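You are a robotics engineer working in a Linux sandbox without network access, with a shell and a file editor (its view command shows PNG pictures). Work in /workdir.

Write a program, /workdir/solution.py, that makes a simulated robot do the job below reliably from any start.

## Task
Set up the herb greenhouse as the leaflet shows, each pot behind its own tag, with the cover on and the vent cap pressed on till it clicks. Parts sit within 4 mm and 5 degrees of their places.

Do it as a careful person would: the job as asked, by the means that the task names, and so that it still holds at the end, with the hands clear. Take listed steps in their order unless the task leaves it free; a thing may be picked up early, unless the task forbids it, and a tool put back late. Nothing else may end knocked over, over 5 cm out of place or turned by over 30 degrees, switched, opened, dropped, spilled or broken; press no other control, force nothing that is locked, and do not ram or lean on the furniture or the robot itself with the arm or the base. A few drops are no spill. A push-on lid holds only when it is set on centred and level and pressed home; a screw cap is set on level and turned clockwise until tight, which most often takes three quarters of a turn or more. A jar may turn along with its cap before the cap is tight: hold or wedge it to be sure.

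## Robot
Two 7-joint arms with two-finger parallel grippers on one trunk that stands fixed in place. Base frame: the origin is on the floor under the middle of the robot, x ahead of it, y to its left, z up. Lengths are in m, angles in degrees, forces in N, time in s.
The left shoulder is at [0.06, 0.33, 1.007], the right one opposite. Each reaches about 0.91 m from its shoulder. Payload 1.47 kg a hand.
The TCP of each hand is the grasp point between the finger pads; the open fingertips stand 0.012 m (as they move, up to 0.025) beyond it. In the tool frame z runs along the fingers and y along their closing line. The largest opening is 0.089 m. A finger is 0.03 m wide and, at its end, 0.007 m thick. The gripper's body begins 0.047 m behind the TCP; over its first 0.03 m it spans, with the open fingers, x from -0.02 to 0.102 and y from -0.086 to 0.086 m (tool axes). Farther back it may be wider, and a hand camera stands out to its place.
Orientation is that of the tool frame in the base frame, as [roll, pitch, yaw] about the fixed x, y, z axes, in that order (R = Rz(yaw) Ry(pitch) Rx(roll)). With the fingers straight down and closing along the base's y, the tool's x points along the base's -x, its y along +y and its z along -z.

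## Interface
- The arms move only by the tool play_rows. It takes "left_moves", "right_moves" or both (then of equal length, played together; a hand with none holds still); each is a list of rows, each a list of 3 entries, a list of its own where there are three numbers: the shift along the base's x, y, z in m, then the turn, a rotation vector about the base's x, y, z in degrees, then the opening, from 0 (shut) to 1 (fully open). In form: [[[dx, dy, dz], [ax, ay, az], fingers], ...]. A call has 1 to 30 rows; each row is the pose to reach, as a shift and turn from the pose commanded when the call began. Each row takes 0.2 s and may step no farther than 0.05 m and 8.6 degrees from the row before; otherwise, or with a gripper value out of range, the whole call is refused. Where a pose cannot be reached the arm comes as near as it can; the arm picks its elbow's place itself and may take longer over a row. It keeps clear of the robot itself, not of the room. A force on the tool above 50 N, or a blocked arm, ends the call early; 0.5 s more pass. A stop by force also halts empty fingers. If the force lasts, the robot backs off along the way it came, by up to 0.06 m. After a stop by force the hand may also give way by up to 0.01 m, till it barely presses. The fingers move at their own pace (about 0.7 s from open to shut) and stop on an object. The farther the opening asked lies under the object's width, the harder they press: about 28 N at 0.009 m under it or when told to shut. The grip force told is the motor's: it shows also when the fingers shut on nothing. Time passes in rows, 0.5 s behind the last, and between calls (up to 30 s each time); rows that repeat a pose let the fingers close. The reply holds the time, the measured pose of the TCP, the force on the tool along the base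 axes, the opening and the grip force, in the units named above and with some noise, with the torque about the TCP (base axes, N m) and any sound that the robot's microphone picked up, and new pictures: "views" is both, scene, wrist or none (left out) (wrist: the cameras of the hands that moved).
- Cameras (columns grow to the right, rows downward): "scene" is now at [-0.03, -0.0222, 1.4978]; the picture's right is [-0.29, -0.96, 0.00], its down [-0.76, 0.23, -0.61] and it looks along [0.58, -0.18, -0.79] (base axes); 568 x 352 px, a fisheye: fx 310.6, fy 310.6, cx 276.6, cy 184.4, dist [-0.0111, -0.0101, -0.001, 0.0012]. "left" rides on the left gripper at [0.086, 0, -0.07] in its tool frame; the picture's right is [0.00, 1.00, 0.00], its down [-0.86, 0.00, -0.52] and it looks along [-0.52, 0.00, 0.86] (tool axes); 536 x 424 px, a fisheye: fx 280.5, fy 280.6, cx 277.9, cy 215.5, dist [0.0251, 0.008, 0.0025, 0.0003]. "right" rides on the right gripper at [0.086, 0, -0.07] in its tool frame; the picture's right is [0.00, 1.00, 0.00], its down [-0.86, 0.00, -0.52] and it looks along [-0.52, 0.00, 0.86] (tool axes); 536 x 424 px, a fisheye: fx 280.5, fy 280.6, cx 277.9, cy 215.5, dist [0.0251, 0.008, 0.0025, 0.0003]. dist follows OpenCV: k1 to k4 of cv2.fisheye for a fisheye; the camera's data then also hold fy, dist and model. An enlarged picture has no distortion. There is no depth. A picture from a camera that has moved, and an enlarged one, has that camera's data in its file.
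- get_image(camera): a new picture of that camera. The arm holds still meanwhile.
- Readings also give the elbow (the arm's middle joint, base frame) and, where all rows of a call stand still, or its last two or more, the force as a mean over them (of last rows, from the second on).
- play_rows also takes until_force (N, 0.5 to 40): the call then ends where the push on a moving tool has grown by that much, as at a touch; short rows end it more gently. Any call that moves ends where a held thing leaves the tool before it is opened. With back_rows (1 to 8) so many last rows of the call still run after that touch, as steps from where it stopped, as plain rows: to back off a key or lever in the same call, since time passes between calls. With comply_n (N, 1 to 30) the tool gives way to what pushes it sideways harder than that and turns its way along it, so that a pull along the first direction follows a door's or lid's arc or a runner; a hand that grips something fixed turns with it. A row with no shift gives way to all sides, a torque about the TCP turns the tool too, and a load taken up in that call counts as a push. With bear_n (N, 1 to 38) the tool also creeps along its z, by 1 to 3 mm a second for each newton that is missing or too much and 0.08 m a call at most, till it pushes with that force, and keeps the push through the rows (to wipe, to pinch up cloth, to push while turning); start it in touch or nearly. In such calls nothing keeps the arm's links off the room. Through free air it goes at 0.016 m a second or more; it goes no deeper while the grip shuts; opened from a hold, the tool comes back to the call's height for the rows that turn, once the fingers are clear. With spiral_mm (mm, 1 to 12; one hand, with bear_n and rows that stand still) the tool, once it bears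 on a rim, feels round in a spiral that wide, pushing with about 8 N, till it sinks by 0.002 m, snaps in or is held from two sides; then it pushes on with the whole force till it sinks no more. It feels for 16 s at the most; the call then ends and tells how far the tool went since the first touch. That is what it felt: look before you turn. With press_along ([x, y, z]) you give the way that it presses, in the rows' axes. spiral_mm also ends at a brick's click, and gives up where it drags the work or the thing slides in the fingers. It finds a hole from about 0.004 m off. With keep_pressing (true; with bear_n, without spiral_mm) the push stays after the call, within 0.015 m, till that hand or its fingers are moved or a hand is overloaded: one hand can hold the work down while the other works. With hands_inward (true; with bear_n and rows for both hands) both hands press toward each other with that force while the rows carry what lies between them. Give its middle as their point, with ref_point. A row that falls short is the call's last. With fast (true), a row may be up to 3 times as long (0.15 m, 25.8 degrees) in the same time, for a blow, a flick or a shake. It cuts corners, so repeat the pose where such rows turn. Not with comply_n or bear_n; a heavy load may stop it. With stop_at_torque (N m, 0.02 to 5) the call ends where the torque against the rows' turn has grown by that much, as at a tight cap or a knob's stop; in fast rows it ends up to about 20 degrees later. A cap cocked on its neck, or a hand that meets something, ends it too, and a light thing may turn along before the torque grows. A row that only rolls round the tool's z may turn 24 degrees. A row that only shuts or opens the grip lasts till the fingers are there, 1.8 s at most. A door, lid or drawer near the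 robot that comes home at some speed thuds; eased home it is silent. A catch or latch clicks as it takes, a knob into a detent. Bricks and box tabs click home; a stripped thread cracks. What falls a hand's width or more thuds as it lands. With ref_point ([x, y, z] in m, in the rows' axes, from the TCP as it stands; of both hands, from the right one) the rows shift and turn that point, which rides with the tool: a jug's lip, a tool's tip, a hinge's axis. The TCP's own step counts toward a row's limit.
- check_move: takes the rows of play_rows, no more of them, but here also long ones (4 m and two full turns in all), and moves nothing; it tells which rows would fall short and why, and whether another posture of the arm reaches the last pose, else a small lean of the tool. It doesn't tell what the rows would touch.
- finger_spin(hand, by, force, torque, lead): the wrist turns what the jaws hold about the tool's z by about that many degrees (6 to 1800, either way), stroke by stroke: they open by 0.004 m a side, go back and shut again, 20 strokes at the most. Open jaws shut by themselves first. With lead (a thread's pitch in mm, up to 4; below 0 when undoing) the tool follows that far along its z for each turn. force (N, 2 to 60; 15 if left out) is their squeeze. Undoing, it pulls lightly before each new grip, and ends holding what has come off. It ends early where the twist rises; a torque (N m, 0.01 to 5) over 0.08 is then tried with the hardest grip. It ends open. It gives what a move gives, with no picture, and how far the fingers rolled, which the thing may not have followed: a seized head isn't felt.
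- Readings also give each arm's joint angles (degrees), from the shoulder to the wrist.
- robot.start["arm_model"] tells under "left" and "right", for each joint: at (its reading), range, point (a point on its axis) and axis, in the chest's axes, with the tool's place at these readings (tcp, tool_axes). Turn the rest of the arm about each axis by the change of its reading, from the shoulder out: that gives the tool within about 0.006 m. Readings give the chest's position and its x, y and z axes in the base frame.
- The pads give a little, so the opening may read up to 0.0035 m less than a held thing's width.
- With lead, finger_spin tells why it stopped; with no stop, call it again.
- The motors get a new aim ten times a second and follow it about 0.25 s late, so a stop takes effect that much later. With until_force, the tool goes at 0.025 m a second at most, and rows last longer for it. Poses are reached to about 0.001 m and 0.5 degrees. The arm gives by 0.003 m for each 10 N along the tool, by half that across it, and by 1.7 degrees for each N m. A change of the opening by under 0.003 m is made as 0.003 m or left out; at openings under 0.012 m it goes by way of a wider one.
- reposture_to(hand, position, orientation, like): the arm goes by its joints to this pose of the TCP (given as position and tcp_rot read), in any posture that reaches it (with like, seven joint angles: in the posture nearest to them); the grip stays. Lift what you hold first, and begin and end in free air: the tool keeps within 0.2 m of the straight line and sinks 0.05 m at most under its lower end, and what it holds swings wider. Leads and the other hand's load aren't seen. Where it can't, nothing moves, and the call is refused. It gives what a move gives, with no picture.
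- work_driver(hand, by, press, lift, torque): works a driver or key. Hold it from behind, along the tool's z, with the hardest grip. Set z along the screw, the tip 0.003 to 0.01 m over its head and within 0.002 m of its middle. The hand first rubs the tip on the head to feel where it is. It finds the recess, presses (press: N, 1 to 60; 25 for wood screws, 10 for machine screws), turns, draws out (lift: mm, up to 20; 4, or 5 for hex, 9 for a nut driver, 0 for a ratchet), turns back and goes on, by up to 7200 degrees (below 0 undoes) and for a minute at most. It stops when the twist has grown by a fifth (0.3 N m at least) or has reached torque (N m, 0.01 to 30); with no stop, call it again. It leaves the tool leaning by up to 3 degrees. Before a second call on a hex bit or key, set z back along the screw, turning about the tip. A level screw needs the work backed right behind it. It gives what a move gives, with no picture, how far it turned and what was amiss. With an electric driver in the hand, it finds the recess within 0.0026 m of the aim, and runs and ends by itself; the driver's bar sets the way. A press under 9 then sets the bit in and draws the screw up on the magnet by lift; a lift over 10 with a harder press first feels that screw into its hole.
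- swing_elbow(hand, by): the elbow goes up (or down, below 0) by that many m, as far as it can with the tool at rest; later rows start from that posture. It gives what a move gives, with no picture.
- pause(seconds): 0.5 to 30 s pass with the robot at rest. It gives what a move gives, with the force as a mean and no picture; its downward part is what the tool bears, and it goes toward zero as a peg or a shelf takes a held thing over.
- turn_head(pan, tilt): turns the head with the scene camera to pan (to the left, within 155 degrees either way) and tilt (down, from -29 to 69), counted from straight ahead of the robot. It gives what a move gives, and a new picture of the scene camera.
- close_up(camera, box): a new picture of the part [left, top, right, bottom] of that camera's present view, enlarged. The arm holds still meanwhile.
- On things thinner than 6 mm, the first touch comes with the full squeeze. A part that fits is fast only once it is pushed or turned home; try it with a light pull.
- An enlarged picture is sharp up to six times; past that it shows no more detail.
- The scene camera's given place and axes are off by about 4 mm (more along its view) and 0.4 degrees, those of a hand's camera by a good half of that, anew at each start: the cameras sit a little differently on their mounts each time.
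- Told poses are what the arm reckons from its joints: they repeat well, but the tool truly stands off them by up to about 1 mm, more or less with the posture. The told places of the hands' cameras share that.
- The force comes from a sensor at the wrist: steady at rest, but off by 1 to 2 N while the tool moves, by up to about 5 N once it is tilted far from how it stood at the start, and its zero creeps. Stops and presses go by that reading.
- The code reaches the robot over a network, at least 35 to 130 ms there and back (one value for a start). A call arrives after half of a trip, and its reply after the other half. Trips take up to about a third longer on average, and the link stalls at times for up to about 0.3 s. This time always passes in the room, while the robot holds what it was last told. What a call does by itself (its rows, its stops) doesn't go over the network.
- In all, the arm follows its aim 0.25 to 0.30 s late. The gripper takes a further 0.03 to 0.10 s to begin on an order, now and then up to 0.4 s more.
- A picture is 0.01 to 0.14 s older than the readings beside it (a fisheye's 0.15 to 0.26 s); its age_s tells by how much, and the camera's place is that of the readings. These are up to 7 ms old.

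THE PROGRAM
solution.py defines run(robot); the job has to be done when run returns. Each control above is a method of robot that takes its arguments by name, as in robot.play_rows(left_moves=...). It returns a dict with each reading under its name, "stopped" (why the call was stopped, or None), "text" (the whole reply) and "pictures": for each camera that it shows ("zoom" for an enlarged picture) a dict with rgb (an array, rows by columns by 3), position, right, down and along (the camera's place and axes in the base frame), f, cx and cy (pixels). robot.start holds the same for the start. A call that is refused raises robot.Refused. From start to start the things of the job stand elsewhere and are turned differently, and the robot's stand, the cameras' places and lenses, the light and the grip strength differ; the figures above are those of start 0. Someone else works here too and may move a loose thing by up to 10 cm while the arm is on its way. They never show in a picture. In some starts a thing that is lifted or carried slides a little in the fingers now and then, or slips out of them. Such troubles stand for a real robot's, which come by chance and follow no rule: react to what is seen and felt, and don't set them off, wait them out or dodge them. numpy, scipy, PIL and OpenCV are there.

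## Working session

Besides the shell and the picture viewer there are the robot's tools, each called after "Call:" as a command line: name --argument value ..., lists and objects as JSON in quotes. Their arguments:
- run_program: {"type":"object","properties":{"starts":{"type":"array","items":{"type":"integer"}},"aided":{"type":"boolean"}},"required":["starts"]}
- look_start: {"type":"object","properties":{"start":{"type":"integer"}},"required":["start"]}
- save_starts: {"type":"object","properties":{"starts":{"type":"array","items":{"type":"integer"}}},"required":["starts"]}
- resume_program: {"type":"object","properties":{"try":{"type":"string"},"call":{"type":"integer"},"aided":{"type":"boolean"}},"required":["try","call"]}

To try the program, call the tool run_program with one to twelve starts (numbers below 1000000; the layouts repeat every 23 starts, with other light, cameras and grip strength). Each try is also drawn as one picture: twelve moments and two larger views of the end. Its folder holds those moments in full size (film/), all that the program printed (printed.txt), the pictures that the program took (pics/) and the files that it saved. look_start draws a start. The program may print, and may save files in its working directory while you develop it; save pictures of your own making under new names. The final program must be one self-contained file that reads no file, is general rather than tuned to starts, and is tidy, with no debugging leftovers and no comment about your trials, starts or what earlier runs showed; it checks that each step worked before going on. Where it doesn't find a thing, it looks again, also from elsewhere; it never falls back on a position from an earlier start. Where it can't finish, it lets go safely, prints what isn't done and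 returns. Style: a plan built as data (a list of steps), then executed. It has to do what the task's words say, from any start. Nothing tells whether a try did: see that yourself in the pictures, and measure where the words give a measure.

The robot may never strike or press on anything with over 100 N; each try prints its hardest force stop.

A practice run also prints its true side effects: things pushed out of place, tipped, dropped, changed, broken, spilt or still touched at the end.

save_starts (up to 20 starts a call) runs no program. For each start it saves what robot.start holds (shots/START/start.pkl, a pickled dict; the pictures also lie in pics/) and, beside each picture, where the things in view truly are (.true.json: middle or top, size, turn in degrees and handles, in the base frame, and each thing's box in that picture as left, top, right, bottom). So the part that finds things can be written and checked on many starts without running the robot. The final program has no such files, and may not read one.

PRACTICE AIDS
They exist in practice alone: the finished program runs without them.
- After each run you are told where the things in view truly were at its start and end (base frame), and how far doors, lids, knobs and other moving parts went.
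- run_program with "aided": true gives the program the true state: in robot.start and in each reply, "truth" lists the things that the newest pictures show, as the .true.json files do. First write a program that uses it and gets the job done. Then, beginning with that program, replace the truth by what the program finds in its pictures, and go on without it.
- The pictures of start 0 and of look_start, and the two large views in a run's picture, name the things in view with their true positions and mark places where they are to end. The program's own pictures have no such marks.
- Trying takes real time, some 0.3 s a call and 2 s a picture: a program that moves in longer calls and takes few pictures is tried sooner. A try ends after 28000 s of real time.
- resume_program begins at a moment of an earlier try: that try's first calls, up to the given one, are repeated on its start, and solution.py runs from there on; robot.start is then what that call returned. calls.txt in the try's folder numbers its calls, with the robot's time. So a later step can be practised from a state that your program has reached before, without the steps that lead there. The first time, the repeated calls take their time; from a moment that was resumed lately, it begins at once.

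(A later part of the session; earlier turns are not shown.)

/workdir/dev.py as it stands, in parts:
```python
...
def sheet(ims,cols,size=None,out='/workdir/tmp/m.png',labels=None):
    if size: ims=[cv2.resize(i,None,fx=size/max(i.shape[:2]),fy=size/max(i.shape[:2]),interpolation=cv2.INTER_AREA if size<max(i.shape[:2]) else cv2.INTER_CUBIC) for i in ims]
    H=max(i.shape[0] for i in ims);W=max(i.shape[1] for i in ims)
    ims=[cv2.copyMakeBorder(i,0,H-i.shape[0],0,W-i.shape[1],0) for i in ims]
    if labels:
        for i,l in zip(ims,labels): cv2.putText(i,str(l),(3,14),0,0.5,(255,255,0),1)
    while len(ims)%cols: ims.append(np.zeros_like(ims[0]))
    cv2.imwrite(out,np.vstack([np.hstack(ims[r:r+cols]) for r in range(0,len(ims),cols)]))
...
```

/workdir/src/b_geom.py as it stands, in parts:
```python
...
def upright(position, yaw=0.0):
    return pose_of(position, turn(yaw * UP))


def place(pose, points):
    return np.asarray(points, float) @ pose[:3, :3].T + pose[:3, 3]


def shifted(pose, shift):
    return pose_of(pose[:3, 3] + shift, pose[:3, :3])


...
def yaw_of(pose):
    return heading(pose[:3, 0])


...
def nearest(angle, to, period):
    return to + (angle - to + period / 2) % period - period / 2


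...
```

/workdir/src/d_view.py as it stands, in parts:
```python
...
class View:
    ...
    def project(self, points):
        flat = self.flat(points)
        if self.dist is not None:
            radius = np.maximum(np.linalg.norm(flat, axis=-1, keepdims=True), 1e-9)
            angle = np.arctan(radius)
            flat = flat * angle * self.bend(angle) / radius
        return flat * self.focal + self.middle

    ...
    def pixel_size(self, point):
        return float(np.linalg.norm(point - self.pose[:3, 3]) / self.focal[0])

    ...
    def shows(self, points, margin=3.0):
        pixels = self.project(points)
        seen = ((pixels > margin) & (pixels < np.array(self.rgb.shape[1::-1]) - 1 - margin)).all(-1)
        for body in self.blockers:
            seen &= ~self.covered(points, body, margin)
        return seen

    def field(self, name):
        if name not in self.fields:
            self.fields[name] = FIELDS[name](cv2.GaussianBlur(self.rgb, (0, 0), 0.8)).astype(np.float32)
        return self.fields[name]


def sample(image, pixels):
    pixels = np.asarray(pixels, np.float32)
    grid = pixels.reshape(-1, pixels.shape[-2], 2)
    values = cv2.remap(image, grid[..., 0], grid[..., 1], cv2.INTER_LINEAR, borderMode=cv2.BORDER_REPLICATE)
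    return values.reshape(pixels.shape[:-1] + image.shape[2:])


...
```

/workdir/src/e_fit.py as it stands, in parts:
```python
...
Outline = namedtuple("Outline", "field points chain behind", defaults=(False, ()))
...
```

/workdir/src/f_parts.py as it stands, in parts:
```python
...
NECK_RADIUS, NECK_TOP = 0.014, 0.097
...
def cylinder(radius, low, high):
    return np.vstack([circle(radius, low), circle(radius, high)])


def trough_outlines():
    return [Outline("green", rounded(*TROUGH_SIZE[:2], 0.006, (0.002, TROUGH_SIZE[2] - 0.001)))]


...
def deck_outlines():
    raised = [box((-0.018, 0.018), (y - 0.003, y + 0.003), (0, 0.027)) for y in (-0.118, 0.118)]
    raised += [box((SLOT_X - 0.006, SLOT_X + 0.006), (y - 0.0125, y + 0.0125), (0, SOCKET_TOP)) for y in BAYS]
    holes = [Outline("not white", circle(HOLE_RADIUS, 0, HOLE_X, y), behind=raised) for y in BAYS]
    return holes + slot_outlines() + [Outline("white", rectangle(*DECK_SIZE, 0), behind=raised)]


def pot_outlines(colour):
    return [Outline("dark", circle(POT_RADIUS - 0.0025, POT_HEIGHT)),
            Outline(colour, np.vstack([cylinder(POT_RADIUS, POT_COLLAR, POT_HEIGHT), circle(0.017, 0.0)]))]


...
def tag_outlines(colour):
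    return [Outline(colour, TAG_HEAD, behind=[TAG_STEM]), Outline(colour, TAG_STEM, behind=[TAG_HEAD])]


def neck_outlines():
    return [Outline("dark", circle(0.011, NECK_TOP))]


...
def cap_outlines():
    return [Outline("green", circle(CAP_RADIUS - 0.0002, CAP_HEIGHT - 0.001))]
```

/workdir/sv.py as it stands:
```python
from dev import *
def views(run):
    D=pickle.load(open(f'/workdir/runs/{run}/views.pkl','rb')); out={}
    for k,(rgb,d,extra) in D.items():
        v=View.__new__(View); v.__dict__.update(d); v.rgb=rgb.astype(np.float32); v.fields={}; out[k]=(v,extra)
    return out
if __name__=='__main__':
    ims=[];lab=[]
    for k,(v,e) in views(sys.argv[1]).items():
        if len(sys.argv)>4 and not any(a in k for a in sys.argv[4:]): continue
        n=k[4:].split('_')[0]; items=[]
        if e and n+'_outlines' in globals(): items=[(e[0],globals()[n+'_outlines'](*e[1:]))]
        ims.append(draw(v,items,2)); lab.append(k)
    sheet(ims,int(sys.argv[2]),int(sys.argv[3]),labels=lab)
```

Call:
run_program --starts '[24,25,26,27,28,29,30,31,32,33,34]' --aided true

```text
start 24: the program ran to its end; ended at 43 s after 32 calls; force stops 0; side effects: none; picture: runs/019_start24/film.png
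truly, at the start (base frame, m): herb trough middle [0.714, 0.098, 0.771], turned -86.0 degrees; pot deck middle [0.705, -0.159, 0.777], turned 0.0 degrees; basil pot middle [0.665, 0.344, 0.789], turned -92.0 degrees; basil tag middle [0.76, 0.44, 0.775], turned -92.0 degrees; chives pot middle [0.755, 0.34, 0.789], turned -42.0 degrees; chives tag middle [0.63, 0.445, 0.775], turned -92.0 degrees; sage pot middle [0.576, 0.347, 0.789], turned 8.0 degrees; sage tag middle [0.695, 0.443, 0.775], turned -92.0 degrees; clear cover middle [0.706, -0.29, 0.798], turned 0.0 degrees; vent cap middle [0.569, 0.447, 0.757], turned -92.0 degrees
truly, at the end (base frame, m): herb trough middle [0.714, 0.098, 0.771], turned -86.0 degrees; pot deck middle [0.705, -0.159, 0.777], turned 0.0 degrees; basil pot middle [0.665, 0.344, 0.789], turned -92.0 degrees; basil tag middle [0.76, 0.44, 0.775], turned -92.0 degrees; chives pot middle [0.755, 0.34, 0.789], turned -42.0 degrees; chives tag middle [0.63, 0.445, 0.775], turned -92.0 degrees; sage pot middle [0.576, 0.347, 0.789], turned 8.0 degrees; sage tag middle [0.695, 0.443, 0.775], turned -92.0 degrees; clear cover middle [0.706, -0.29, 0.798], turned 0.0 degrees; vent cap middle [0.569, 0.447, 0.757], turned -92.0 degrees; left herb greenhouse board middle [0.682, 0.388, 0.758], turned -92.0 degrees

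start 25: the program ran to its end; ended at 42 s after 32 calls; force stops 0; side effects: none; picture: runs/019_start25/film.png
truly, at the start (base frame, m): herb trough middle [0.693, 0.056, 0.771], turned -100.0 degrees; pot deck middle [0.706, -0.203, 0.777], turned -2.0 degrees; basil pot middle [0.675, 0.29, 0.789], turned -90.0 degrees; basil tag middle [0.765, 0.39, 0.775], turned -90.0 degrees; chives pot middle [0.76, 0.275, 0.789], turned -4.0 degrees; chives tag middle [0.635, 0.39, 0.775], turned -90.0 degrees; sage pot middle [0.585, 0.29, 0.789], turned 10.0 degrees; sage tag middle [0.7, 0.39, 0.775], turned -90.0 degrees; clear cover middle [0.702, -0.334, 0.798], turned -2.0 degrees; vent cap middle [0.575, 0.39, 0.757], turned -90.0 degrees
truly, at the end (base frame, m): herb trough middle [0.693, 0.056, 0.771], turned -100.0 degrees; pot deck middle [0.706, -0.203, 0.777], turned -2.0 degrees; basil pot middle [0.675, 0.29, 0.789], turned -90.0 degrees; basil tag middle [0.765, 0.39, 0.775], turned -90.0 degrees; chives pot middle [0.76, 0.275, 0.789], turned -4.0 degrees; chives tag middle [0.635, 0.39, 0.775], turned -90.0 degrees; sage pot middle [0.585, 0.29, 0.789], turned 10.0 degrees; sage tag middle [0.7, 0.39, 0.775], turned -90.0 degrees; clear cover middle [0.702, -0.334, 0.798], turned -2.0 degrees; vent cap middle [0.575, 0.39, 0.757], turned -90.0 degrees; left herb greenhouse board middle [0.69, 0.335, 0.758], turned -90.0 degrees

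start 26: the program ran to its end; ended at 45 s after 32 calls; force stops 0; side effects: none; picture: runs/019_start26/film.png
truly, at the start (base frame, m): herb trough middle [0.696, -0.007, 0.771], turned -101.0 degrees; pot deck middle [0.676, -0.257, 0.777], turned 4.0 degrees; basil pot middle [0.677, 0.241, 0.789], turned -92.0 degrees; basil tag middle [0.771, 0.338, 0.775], turned -92.0 degrees; chives pot middle [0.767, 0.238, 0.789], turned -42.0 degrees; chives tag middle [0.641, 0.342, 0.775], turned -92.0 degrees; sage pot middle [0.587, 0.244, 0.789], turned 8.0 degrees; sage tag middle [0.706, 0.34, 0.775], turned -92.0 degrees; clear cover middle [0.684, -0.388, 0.798], turned 4.0 degrees; vent cap middle [0.58, 0.344, 0.757], turned -92.0 degrees
truly, at the end (base frame, m): herb trough middle [0.696, -0.007, 0.771], turned -101.0 degrees; pot deck middle [0.676, -0.257, 0.777], turned 4.0 degrees; basil pot middle [0.677, 0.241, 0.789], turned -92.0 degrees; basil tag middle [0.771, 0.338, 0.775], turned -92.0 degrees; chives pot middle [0.767, 0.238, 0.789], turned -42.0 degrees; chives tag middle [0.641, 0.342, 0.775], turned -92.0 degrees; sage pot middle [0.587, 0.244, 0.789], turned 8.0 degrees; sage tag middle [0.706, 0.34, 0.775], turned -92.0 degrees; clear cover middle [0.684, -0.388, 0.798], turned 4.0 degrees; vent cap middle [0.58, 0.344, 0.757], turned -92.0 degrees; left herb greenhouse board middle [0.693, 0.286, 0.758], turned -92.0 degrees; right herb greenhouse board middle [0.68, -0.322, 0.751], turned -86.0 degrees

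start 27: the program ran to its end; ended at 45 s after 32 calls; force stops 0; side effects: none; picture: runs/019_start27/film.png
truly, at the start (base frame, m): herb trough middle [0.704, -0.011, 0.771], turned -91.0 degrees; pot deck middle [0.701, -0.259, 0.777], turned -7.0 degrees; basil pot middle [0.682, 0.243, 0.789], turned -85.0 degrees; basil tag middle [0.764, 0.35, 0.775], turned -85.0 degrees; chives pot middle [0.771, 0.25, 0.789], turned -35.0 degrees; chives tag middle [0.634, 0.339, 0.775], turned -85.0 degrees; sage pot middle [0.577, 0.226, 0.789], turned 135.0 degrees; sage tag middle [0.699, 0.345, 0.775], turned -85.0 degrees; clear cover middle [0.685, -0.389, 0.798], turned -7.0 degrees; vent cap middle [0.574, 0.335, 0.757], turned -85.0 degrees
truly, at the end (base frame, m): herb trough middle [0.704, -0.011, 0.771], turned -91.0 degrees; pot deck middle [0.701, -0.259, 0.777], turned -7.0 degrees; basil pot middle [0.682, 0.243, 0.789], turned -85.0 degrees; basil tag middle [0.764, 0.35, 0.775], turned -85.0 degrees; chives pot middle [0.771, 0.25, 0.789], turned -35.0 degrees; chives tag middle [0.634, 0.339, 0.775], turned -85.0 degrees; sage pot middle [0.577, 0.226, 0.789], turned 135.0 degrees; sage tag middle [0.699, 0.345, 0.775], turned -85.0 degrees; clear cover middle [0.685, -0.389, 0.798], turned -7.0 degrees; vent cap middle [0.574, 0.335, 0.757], turned -85.0 degrees; left herb greenhouse board middle [0.693, 0.289, 0.758], turned -85.0 degrees; right herb greenhouse board middle [0.693, -0.324, 0.751], turned -97.0 degrees

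start 28: the program ran to its end; ended at 44 s after 32 calls; force stops 0; side effects: none; picture: runs/019_start28/film.png
truly, at the start (base frame, m): herb trough middle [0.706, 0.112, 0.771], turned -84.0 degrees; pot deck middle [0.696, -0.153, 0.777], turned -3.0 degrees; basil pot middle [0.675, 0.34, 0.789], turned -90.0 degrees; basil tag middle [0.765, 0.44, 0.775], turned -90.0 degrees; chives pot middle [0.75, 0.338, 0.789], turned -91.0 degrees; chives tag middle [0.635, 0.44, 0.775], turned -90.0 degrees; sage pot middle [0.585, 0.34, 0.789], turned 10.0 degrees; sage tag middle [0.7, 0.44, 0.775], turned -90.0 degrees; clear cover middle [0.69, -0.284, 0.798], turned -3.0 degrees; vent cap middle [0.575, 0.44, 0.757], turned -90.0 degrees; left herb greenhouse board middle [0.69, 0.385, 0.758], turned -90.0 degrees
truly, at the end (base frame, m): herb trough middle [0.706, 0.112, 0.771], turned -84.0 degrees; pot deck middle [0.696, -0.153, 0.777], turned -3.0 degrees; basil pot middle [0.675, 0.34, 0.789], turned -90.0 degrees; basil tag middle [0.765, 0.44, 0.775], turned -90.0 degrees; chives pot middle [0.75, 0.338, 0.789], turned -91.0 degrees; chives tag middle [0.635, 0.44, 0.775], turned -90.0 degrees; sage pot middle [0.585, 0.34, 0.789], turned 10.0 degrees; sage tag middle [0.7, 0.44, 0.775], turned -90.0 degrees; clear cover middle [0.69, -0.284, 0.798], turned -3.0 degrees; vent cap middle [0.575, 0.44, 0.757], turned -90.0 degrees; left herb greenhouse board middle [0.69, 0.385, 0.758], turned -90.0 degrees

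start 29: the program ran to its end; ended at 42 s after 32 calls; force stops 0; side effects: none; picture: runs/019_start29/film.png
truly, at the start (base frame, m): herb trough middle [0.696, -0.005, 0.771], turned -91.0 degrees; pot deck middle [0.669, -0.236, 0.777], turned 2.0 degrees; basil pot middle [0.675, 0.24, 0.789], turned -90.0 degrees; basil tag middle [0.766, 0.34, 0.775], turned -90.0 degrees; chives pot middle [0.765, 0.24, 0.789], turned -40.0 degrees; chives tag middle [0.636, 0.34, 0.775], turned -90.0 degrees; sage pot middle [0.601, 0.229, 0.789], turned 81.0 degrees; sage tag middle [0.701, 0.34, 0.775], turned -90.0 degrees; clear cover middle [0.674, -0.367, 0.798], turned 2.0 degrees; vent cap middle [0.575, 0.34, 0.757], turned -90.0 degrees; left herb greenhouse board middle [0.69, 0.285, 0.758], turned -90.0 degrees; right herb greenhouse board middle [0.671, -0.301, 0.751], turned -88.0 degrees
truly, at the end (base frame, m): herb trough middle [0.696, -0.005, 0.771], turned -91.0 degrees; pot deck middle [0.669, -0.236, 0.777], turned 2.0 degrees; basil pot middle [0.675, 0.24, 0.789], turned -90.0 degrees; basil tag middle [0.766, 0.34, 0.775], turned -90.0 degrees; chives pot middle [0.765, 0.24, 0.789], turned -40.0 degrees; chives tag middle [0.636, 0.34, 0.775], turned -90.0 degrees; sage pot middle [0.601, 0.229, 0.789], turned 81.0 degrees; sage tag middle [0.701, 0.34, 0.775], turned -90.0 degrees; clear cover middle [0.674, -0.367, 0.798], turned 2.0 degrees; vent cap middle [0.575, 0.34, 0.757], turned -90.0 degrees; left herb greenhouse board middle [0.69, 0.285, 0.758], turned -90.0 degrees; right herb greenhouse board middle [0.671, -0.301, 0.751], turned -88.0 degrees

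start 30: the program ran to its end; ended at 43 s after 32 calls; force stops 0; side effects: none; picture: runs/019_start30/film.png
truly, at the start (base frame, m): herb trough middle [0.709, -0.002, 0.771], turned -100.0 degrees; pot deck middle [0.699, -0.239, 0.777], turned -1.0 degrees; basil pot middle [0.673, 0.243, 0.789], turned -89.0 degrees; basil tag middle [0.761, 0.345, 0.775], turned -89.0 degrees; chives pot middle [0.763, 0.245, 0.789], turned -39.0 degrees; chives tag middle [0.632, 0.342, 0.775], turned -89.0 degrees; sage pot middle [0.598, 0.236, 0.789], turned 26.0 degrees; sage tag middle [0.697, 0.344, 0.775], turned -89.0 degrees; clear cover middle [0.696, -0.37, 0.798], turned -1.0 degrees; vent cap middle [0.571, 0.341, 0.757], turned -89.0 degrees
truly, at the end (base frame, m): herb trough middle [0.709, -0.002, 0.771], turned -100.0 degrees; pot deck middle [0.699, -0.239, 0.777], turned -1.0 degrees; basil pot middle [0.673, 0.243, 0.789], turned -89.0 degrees; basil tag middle [0.761, 0.345, 0.775], turned -89.0 degrees; chives pot middle [0.763, 0.245, 0.789], turned -39.0 degrees; chives tag middle [0.632, 0.342, 0.775], turned -89.0 degrees; sage pot middle [0.598, 0.236, 0.789], turned 26.0 degrees; sage tag middle [0.697, 0.344, 0.775], turned -89.0 degrees; clear cover middle [0.696, -0.37, 0.798], turned -1.0 degrees; vent cap middle [0.571, 0.341, 0.757], turned -89.0 degrees; left herb greenhouse board middle [0.687, 0.289, 0.758], turned -89.0 degrees; right herb greenhouse board middle [0.697, -0.304, 0.751], turned -91.0 degrees

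start 31: the program ran to its end; ended at 45 s after 32 calls; force stops 0; side effects: none; picture: runs/019_start31/film.png
truly, at the start (base frame, m): herb trough middle [0.73, -0.014, 0.771], turned -85.0 degrees; pot deck middle [0.674, -0.248, 0.777], turned -1.0 degrees; basil pot middle [0.675, 0.24, 0.789], turned -90.0 degrees; basil tag middle [0.766, 0.34, 0.775], turned -90.0 degrees; chives pot middle [0.765, 0.24, 0.789], turned -40.0 degrees; chives tag middle [0.636, 0.34, 0.775], turned -90.0 degrees; sage pot middle [0.567, 0.224, 0.789], turned -36.0 degrees; sage tag middle [0.701, 0.34, 0.775], turned -90.0 degrees; clear cover middle [0.671, -0.379, 0.798], turned -1.0 degrees; vent cap middle [0.575, 0.34, 0.757], turned -90.0 degrees; right herb greenhouse board middle [0.672, -0.313, 0.751], turned -91.0 degrees
truly, at the end (base frame, m): herb trough middle [0.73, -0.014, 0.771], turned -85.0 degrees; pot deck middle [0.674, -0.248, 0.777], turned -1.0 degrees; basil pot middle [0.675, 0.24, 0.789], turned -90.0 degrees; basil tag middle [0.766, 0.34, 0.775], turned -90.0 degrees; chives pot middle [0.765, 0.24, 0.789], turned -40.0 degrees; chives tag middle [0.636, 0.34, 0.775], turned -90.0 degrees; sage pot middle [0.567, 0.224, 0.789], turned -36.0 degrees; sage tag middle [0.701, 0.34, 0.775], turned -90.0 degrees; clear cover middle [0.671, -0.379, 0.798], turned -1.0 degrees; vent cap middle [0.575, 0.34, 0.757], turned -90.0 degrees; left herb greenhouse board middle [0.69, 0.285, 0.758], turned -90.0 degrees; right herb greenhouse board middle [0.672, -0.313, 0.751], turned -91.0 degrees

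start 32: the program ran to its end; ended at 45 s after 32 calls; force stops 0; side effects: none; picture: runs/019_start32/film.png
truly, at the start (base frame, m): herb trough middle [0.725, 0.092, 0.771], turned -82.0 degrees; pot deck middle [0.693, -0.152, 0.777], turned 2.0 degrees; basil pot middle [0.669, 0.338, 0.789], turned -88.0 degrees; basil tag middle [0.755, 0.441, 0.775], turned -88.0 degrees; chives pot middle [0.771, 0.329, 0.789], turned -146.0 degrees; chives tag middle [0.625, 0.436, 0.775], turned -88.0 degrees; sage pot middle [0.579, 0.334, 0.789], turned 12.0 degrees; sage tag middle [0.69, 0.439, 0.775], turned -88.0 degrees; clear cover middle [0.698, -0.283, 0.798], turned 2.0 degrees; vent cap middle [0.575, 0.418, 0.757], turned -61.0 degrees; left herb greenhouse board middle [0.682, 0.383, 0.758], turned -88.0 degrees
truly, at the end (base frame, m): herb trough middle [0.725, 0.092, 0.771], turned -82.0 degrees; pot deck middle [0.693, -0.152, 0.777], turned 2.0 degrees; basil pot middle [0.669, 0.338, 0.789], turned -88.0 degrees; basil tag middle [0.755, 0.441, 0.775], turned -88.0 degrees; chives pot middle [0.771, 0.329, 0.789], turned -146.0 degrees; chives tag middle [0.625, 0.436, 0.775], turned -88.0 degrees; sage pot middle [0.579, 0.334, 0.789], turned 12.0 degrees; sage tag middle [0.69, 0.439, 0.775], turned -88.0 degrees; clear cover middle [0.698, -0.283, 0.798], turned 2.0 degrees; vent cap middle [0.575, 0.418, 0.757], turned -61.0 degrees; left herb greenhouse board middle [0.682, 0.383, 0.758], turned -88.0 degrees

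start 33: the program ran to its end; ended at 43 s after 32 calls; force stops 0; side effects: none; picture: runs/019_start33/film.png
truly, at the start (base frame, m): herb trough middle [0.718, -0.049, 0.771], turned -105.0 degrees; pot deck middle [0.699, -0.315, 0.777], turned -5.0 degrees; basil pot middle [0.675, 0.19, 0.789], turned -90.0 degrees; basil tag middle [0.765, 0.29, 0.775], turned -90.0 degrees; chives pot middle [0.779, 0.205, 0.789], turned 24.0 degrees; chives tag middle [0.635, 0.29, 0.775], turned -90.0 degrees; sage pot middle [0.585, 0.19, 0.789], turned 10.0 degrees; sage tag middle [0.7, 0.29, 0.775], turned -90.0 degrees; clear cover middle [0.689, -0.445, 0.798], turned -5.0 degrees; vent cap middle [0.581, 0.278, 0.757], turned -159.0 degrees; left herb greenhouse board middle [0.69, 0.235, 0.758], turned -90.0 degrees
truly, at the end (base frame, m): herb trough middle [0.718, -0.049, 0.771], turned -105.0 degrees; pot deck middle [0.699, -0.315, 0.777], turned -5.0 degrees; basil pot middle [0.675, 0.19, 0.789], turned -90.0 degrees; basil tag middle [0.765, 0.29, 0.775], turned -90.0 degrees; chives pot middle [0.779, 0.205, 0.789], turned 24.0 degrees; chives tag middle [0.635, 0.29, 0.775], turned -90.0 degrees; sage pot middle [0.585, 0.19, 0.789], turned 10.0 degrees; sage tag middle [0.7, 0.29, 0.775], turned -90.0 degrees; clear cover middle [0.689, -0.445, 0.798], turned -5.0 degrees; vent cap middle [0.581, 0.278, 0.757], turned -159.0 degrees; left herb greenhouse board middle [0.69, 0.235, 0.758], turned -90.0 degrees; right herb greenhouse board middle [0.694, -0.38, 0.751], turned -95.0 degrees

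start 34: the program ran to its end; ended at 45 s after 32 calls; force stops 0; side effects: none; picture: runs/019_start34/film.png
truly, at the start (base frame, m): herb trough middle [0.719, 0.108, 0.771], turned -98.0 degrees; pot deck middle [0.676, -0.139, 0.777], turned 1.0 degrees; basil pot middle [0.673, 0.341, 0.789], turned -89.0 degrees; basil tag middle [0.762, 0.443, 0.775], turned -89.0 degrees; chives pot middle [0.763, 0.343, 0.789], turned -39.0 degrees; chives tag middle [0.632, 0.441, 0.775], turned -89.0 degrees; sage pot middle [0.583, 0.331, 0.789], turned 7.0 degrees; sage tag middle [0.697, 0.442, 0.775], turned -89.0 degrees; clear cover middle [0.678, -0.27, 0.798], turned 1.0 degrees; vent cap middle [0.571, 0.44, 0.757], turned -89.0 degrees; right herb greenhouse board middle [0.677, -0.204, 0.751], turned -89.0 degrees; left herb greenhouse board middle [0.687, 0.387, 0.758], turned -89.0 degrees
truly, at the end (base frame, m): herb trough middle [0.719, 0.108, 0.771], turned -98.0 degrees; pot deck middle [0.676, -0.139, 0.777], turned 1.0 degrees; basil pot middle [0.673, 0.341, 0.789], turned -89.0 degrees; basil tag middle [0.762, 0.443, 0.775], turned -89.0 degrees; chives pot middle [0.763, 0.343, 0.789], turned -39.0 degrees; chives tag middle [0.632, 0.441, 0.775], turned -89.0 degrees; sage pot middle [0.583, 0.331, 0.789], turned 7.0 degrees; sage tag middle [0.697, 0.442, 0.775], turned -89.0 degrees; clear cover middle [0.678, -0.27, 0.798], turned 1.0 degrees; vent cap middle [0.571, 0.44, 0.757], turned -89.0 degrees; left herb greenhouse board middle [0.687, 0.387, 0.758], turned -89.0 degrees
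```

```bash
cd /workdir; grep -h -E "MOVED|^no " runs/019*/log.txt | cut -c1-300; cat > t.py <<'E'
from sv import *
RUNS=['018_start23']+[f'019_start{n}' for n in range(24,35)]
ims=[]
for r in RUNS:
    V=views(r); ims.append(V['000_scene'][0].rgb[:,:,::-1].astype(np.uint8))
sheet(ims,3,568,labels=RUNS)
print(list(V), [v[0].rgb.shape for v in V.values()])
E
python3 t.py
```

```text
['000_scene', '001_scenez', '002_scenez', '003_scenez', '004_leaflet', '005_right_herb trough', '006_right_pot deck', '007_right_clear cover', '008_left_herb trough', '009_left_chives pot', '010_left_basil pot', '011_left_sage pot', '012_left_basil tag', '013_left_sage tag', '014_left_chives tag', '015_left_vent cap'] [(352, 568, 3), (568, 568, 3), (568, 568, 3), (568, 568, 3), (568, 568, 3), (424, 536, 3), (424, 536, 3), (424, 536, 3), (424, 536, 3), (424, 536, 3), (424, 536, 3), (424, 536, 3), (424, 536, 3), (424, 536, 3), (424, 536, 3), (424, 536, 3)]
```

View /workdir/tmp/m.png

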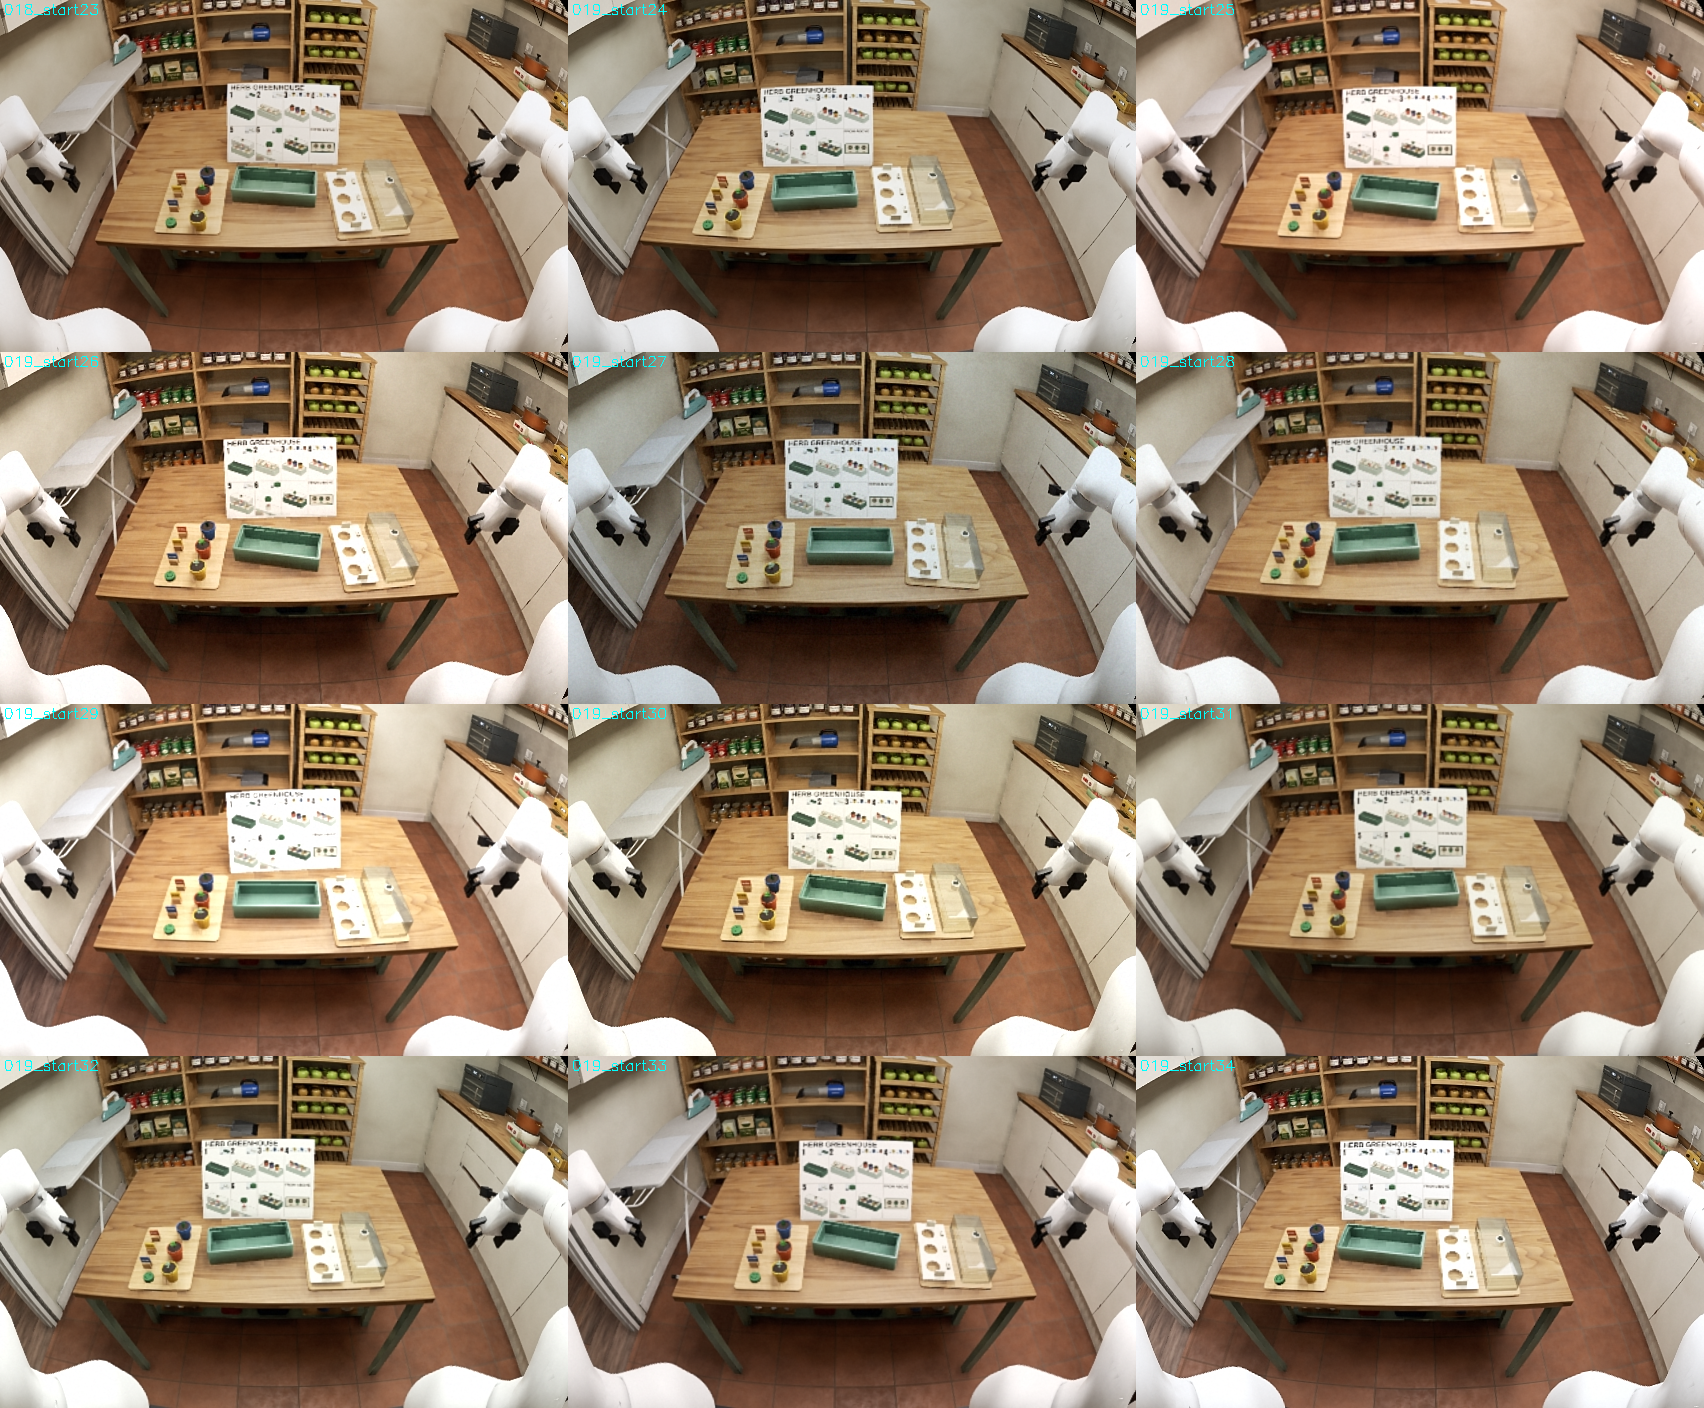

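```bash
cd /workdir; python3 sv.py 019_start29 4 440
```

```text
(no output)
```

View /workdir/tmp/m.png

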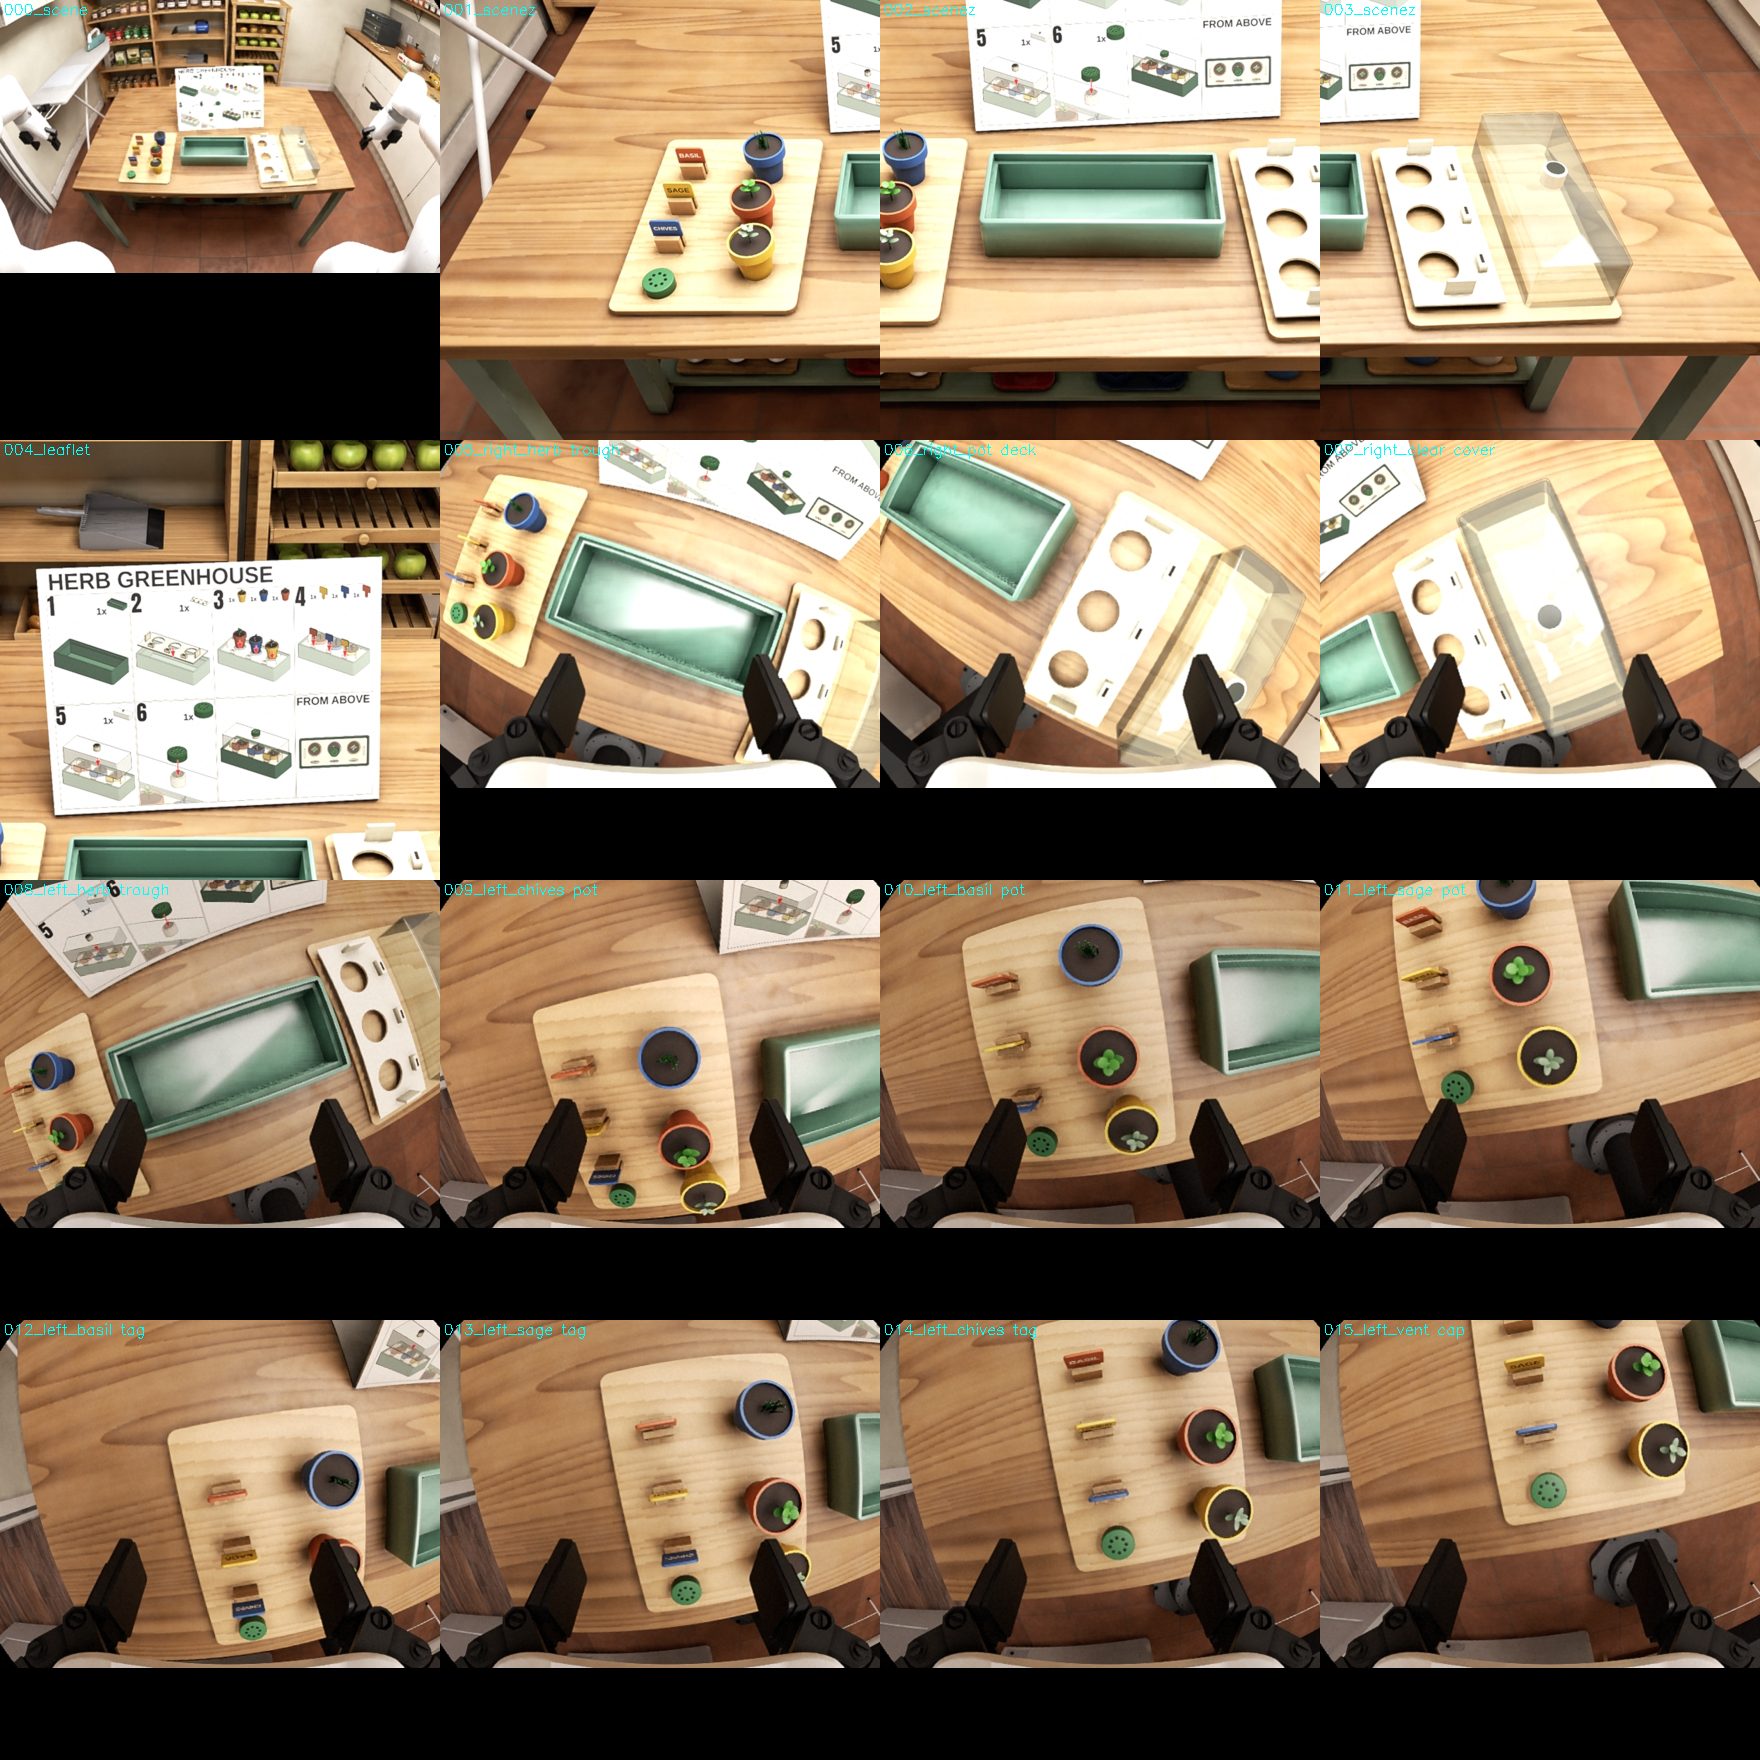

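```bash
cd /workdir; cat >> src/e_fit.py <<'E'


def slope_map(image):
    return np.dstack(np.gradient(cv2.GaussianBlur(image, (0, 0), 1.2)))


def sweep(view, outlines, poses, radius, cell, count):
    """The poses that match the picture's edges best when slid level by up to radius, with their scores."""
    eye, middle = view.pose[:3, 3], poses[0][:3, 3]
    level = np.mean([place(poses[0], outline.points)[:, 2].mean() for outline in outlines])
    shadows = [[(eye + (p - eye) * (level - eye[2]) / (p[:, 2:] - eye[2]) - middle)[:, :2] / cell
                for p in (place(pose, outline.points) for outline in outlines)] for pose in poses]
    half, slide = int(max(np.abs(s).max() for group in shadows for s in group)) + 5, int(radius / cell)
    steps = np.arange(-half - slide, half + slide + 1) * cell
    grid = np.dstack(np.meshgrid(middle[0] + steps, middle[1] + steps) + (np.full((len(steps),) * 2, level),))
    pixels, seen = view.project(grid), view.shows(grid, 4.0)[..., None]
    blur = max(0.3, 0.5 * cell / view.pixel_size(middle))
    slopes = {}
    for name in {outline.field for outline in outlines}:
        slope = slope_map(sample(cv2.GaussianBlur(view.field(name), (0, 0), blur), pixels))
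        slopes[name] = (seen * slope / (np.linalg.norm(slope, axis=2, keepdims=True) + 0.015)).astype(np.float32)
    scores = []
    for group in shadows:
        score, weight = 0, 0
        for name, slope in slopes.items():
            mask = np.zeros((2 * half + 1,) * 2, np.float32)
            for outline, shadow in zip(outlines, group):
                if outline.field == name:
                    cv2.fillConvexPoly(mask, cv2.convexHull(np.int32(16 * (shadow + half))), 1.0, shift=4)
            pattern = slope_map(mask)
            score = score + cv2.matchTemplate(slope, pattern, cv2.TM_CCORR)
            weight += np.linalg.norm(pattern, axis=2).sum()
        scores.append(score / weight)
    best, which = np.max(scores, 0), np.argmax(scores, 0)
    rows, columns = np.nonzero(best >= cv2.dilate(best, np.ones((7, 7))))
    peaks = sorted(zip(best[rows, columns], rows, columns), reverse=True)[:count]
    return [(score, shifted(poses[which[r, c]], cell * np.array([c - slide, r - slide, 0]))) for score, r, c in peaks]
E
cat > t.py <<'E'
from sv import *
import time
RUNS=['018_start23']+[f'019_start{n}' for n in range(24,35)]
COL={'basil':'red','chives':'blue','sage':'yellow'}
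def spec(name):
    k=name.split()[-1]
    if k=='trough': return trough_outlines(),.74,range(-90,90,5),.004,180
    if k=='deck': return [o for o in deck_outlines() if o.field!='dark'],.766,range(0,360,5),.003,360
    if k=='pot': return pot_outlines(COL[name.split()[0]]),.747,[0],.002,0
    if k=='tag': return tag_outlines(COL[name.split()[0]])[:1],.75,range(-90,90,20),.002,180
    if k=='cover': return neck_outlines()+[Outline('white',cylinder(NECK_RADIUS,.08,NECK_TOP))],.75,[0],.0015,0
    if k=='cap': return cap_outlines(),.747,[0],.002,0
names=['herb trough','pot deck','clear cover','vent cap']+[h+' '+k for k in('pot','tag') for h in COL]
for name in names:
    o,z,yaws,cell,per=spec(name); out=[];t0=time.time()
    for r in RUNS:
        V=views(r); T=V['000_scene'][1][0]; c=[]
        for k,y in zip(('001_scenez','002_scenez','003_scenez'),(.32,0,-.32)):
            c+=sweep(V[k][0],o,[upright([.69,y,z],a) for a in yaws],.2,cell,4)
        tr=np.array(T[name]['centre'][:2])
        good=[(s,p) for s,p in c if np.linalg.norm(p[:2,3]-tr)<.02]; bad=[s for s,p in c if np.linalg.norm(p[:2,3]-tr)>=.02]
        if good:
            s,p=max(good,key=lambda a:a[0]); e=np.linalg.norm(p[:2,3]-tr)*1000; dy=nearest(yaw_of(p)-T[name]['yaw']-90,0,per) if per else 0
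            out.append(f'{s:.2f}/{max(bad):.2f}({e:.0f},{dy:.0f})')
        else: out.append(f'--/{max(bad):.2f}')
    print(name,f'{(time.time()-t0)/12:.2f}s',' '.join(out))
E
python3 t.py
```

```text
herb trough 0.34s 0.74/0.41(13,1) 0.74/0.43(7,1) 0.69/0.39(4,0) 0.70/0.39(2,1) 0.73/0.43(5,1) 0.63/0.44(14,-1) 0.74/0.46(5,1) 0.72/0.40(5,0) 0.73/0.40(4,0) 0.74/0.39(10,-3) 0.74/0.37(18,0) 0.73/0.42(5,-2)
pot deck 1.50s 0.76/0.60(9,-2) 0.78/0.56(4,0) 0.77/0.55(3,2) 0.77/0.57(3,1) 0.73/0.58(7,2) 0.75/0.60(9,-2) 0.73/0.60(4,-2) 0.79/0.62(3,1) 0.78/0.58(5,1) 0.79/0.63(6,-2) 0.80/0.60(14,0) 0.79/0.60(9,-1)
clear cover 0.19s 0.43/0.42(12,0) 0.37/0.43(9,0) 0.42/0.43(5,0) 0.47/0.44(1,0) 0.35/0.44(6,0) 0.38/0.42(8,0) 0.41/0.44(4,0) 0.40/0.43(4,0) 0.39/0.42(5,0) 0.37/0.42(7,0) 0.42/0.42(13,0) 0.38/0.43(8,0)
vent cap 0.06s 0.81/0.61(5,0) 0.80/0.59(3,0) 0.81/0.61(9,0) 0.81/0.61(6,0) 0.81/0.63(7,0) 0.80/0.56(18,0) 0.78/0.56(6,0) 0.80/0.61(3,0) 0.81/0.61(5,0) 0.81/0.60(8,0) 0.82/0.61(16,0) 0.80/0.57(4,0)
basil pot 0.11s 0.61/0.46(7,0) 0.63/0.51(5,0) 0.64/0.52(4,0) 0.58/0.46(6,0) 0.56/0.52(5,0) 0.58/0.58(19,0) 0.48/0.54(5,0) 0.50/0.47(5,0) 0.58/0.46(6,0) 0.69/0.52(13,0) 0.58/0.48(19,0) 0.62/0.53(5,0)
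chives pot 0.12s 0.73/0.38(14,0) 0.78/0.36(9,0) 0.75/0.39(1,0) 0.73/0.39(2,0) 0.72/0.38(6,0) --/0.70 0.73/0.40(6,0) 0.74/0.39(7,0) 0.74/0.40(12,0) 0.79/0.38(16,0) --/0.73 0.78/0.37(9,0)
sage pot 0.12s 0.63/0.49(7,0) 0.55/0.45(4,0) 0.53/0.49(5,0) 0.54/0.49(6,0) 0.61/0.50(6,0) 0.55/0.46(17,0) 0.47/0.51(8,0) 0.56/0.50(4,0) 0.64/0.47(5,0) 0.57/0.46(10,0) 0.56/0.50(16,0) 0.56/0.46(5,0)
basil tag 0.13s 0.81/0.75(4,-10) 0.82/0.75(3,-8) 0.79/0.76(11,-10) 0.82/0.76(10,-8) 0.82/0.75(9,5) 0.80/0.75(15,-10) 0.80/0.65(7,-10) 0.80/0.71(3,-11) 0.81/0.75(3,-10) 0.79/0.74(9,8) 0.79/0.77(18,10) 0.81/0.76(5,-11)
chives tag 0.13s 0.76/0.57(4,10) 0.77/0.58(2,-8) 0.73/0.59(9,-10) 0.77/0.57(8,-8) 0.78/0.59(7,5) 0.74/0.60(17,-10) 0.73/0.57(6,10) 0.76/0.57(4,9) 0.77/0.58(4,-10) 0.75/0.60(10,8) 0.76/0.57(16,10) 0.77/0.58(5,-11)
sage tag 0.14s 0.69/0.73(5,10) 0.73/0.75(1,-8) 0.70/0.74(8,-10) 0.69/0.73(7,-8) 0.77/0.72(8,5) 0.72/0.75(16,-10) 0.67/0.69(5,-10) 0.73/0.73(2,9) 0.73/0.74(5,-10) 0.74/0.74(8,8) 0.73/0.72(17,-10) 0.74/0.74(5,9)
```

```bash
cd /workdir; cat > ds.py <<'E'
from sv import *
import time
RUNS=['018_start23']+[f'019_start{n}' for n in range(24,35)]
COL={'basil':'red','chives':'blue','sage':'yellow'}
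names=['herb trough','pot deck','clear cover','vent cap']+[h+' '+k for k in('pot','tag') for h in COL]
E
cat > t.py <<'E'
from ds import *
ims=[];lab=[]
for r,k in (('019_start29','001_scenez'),('019_start27','001_scenez'),('019_start29','010_left_basil pot'),('019_start25','013_left_sage tag')):
    v=views(r)[k][0]
    crop=(slice(130,430),slice(200,520)) if 'scene' in k else (slice(0,340),slice(60,400))
    ims.append(v.rgb[:,:,::-1].astype(np.uint8)[crop]);lab.append(r)
    for f in ('red','yellow','blue','green'):
        a=v.field(f)[crop]; ims.append(np.dstack([np.clip(128+a*128,0,255).astype(np.uint8)]*3));lab.append(f)
sheet(ims,5,340,labels=lab)
E
python3 t.py
```

```text
(no output)
```

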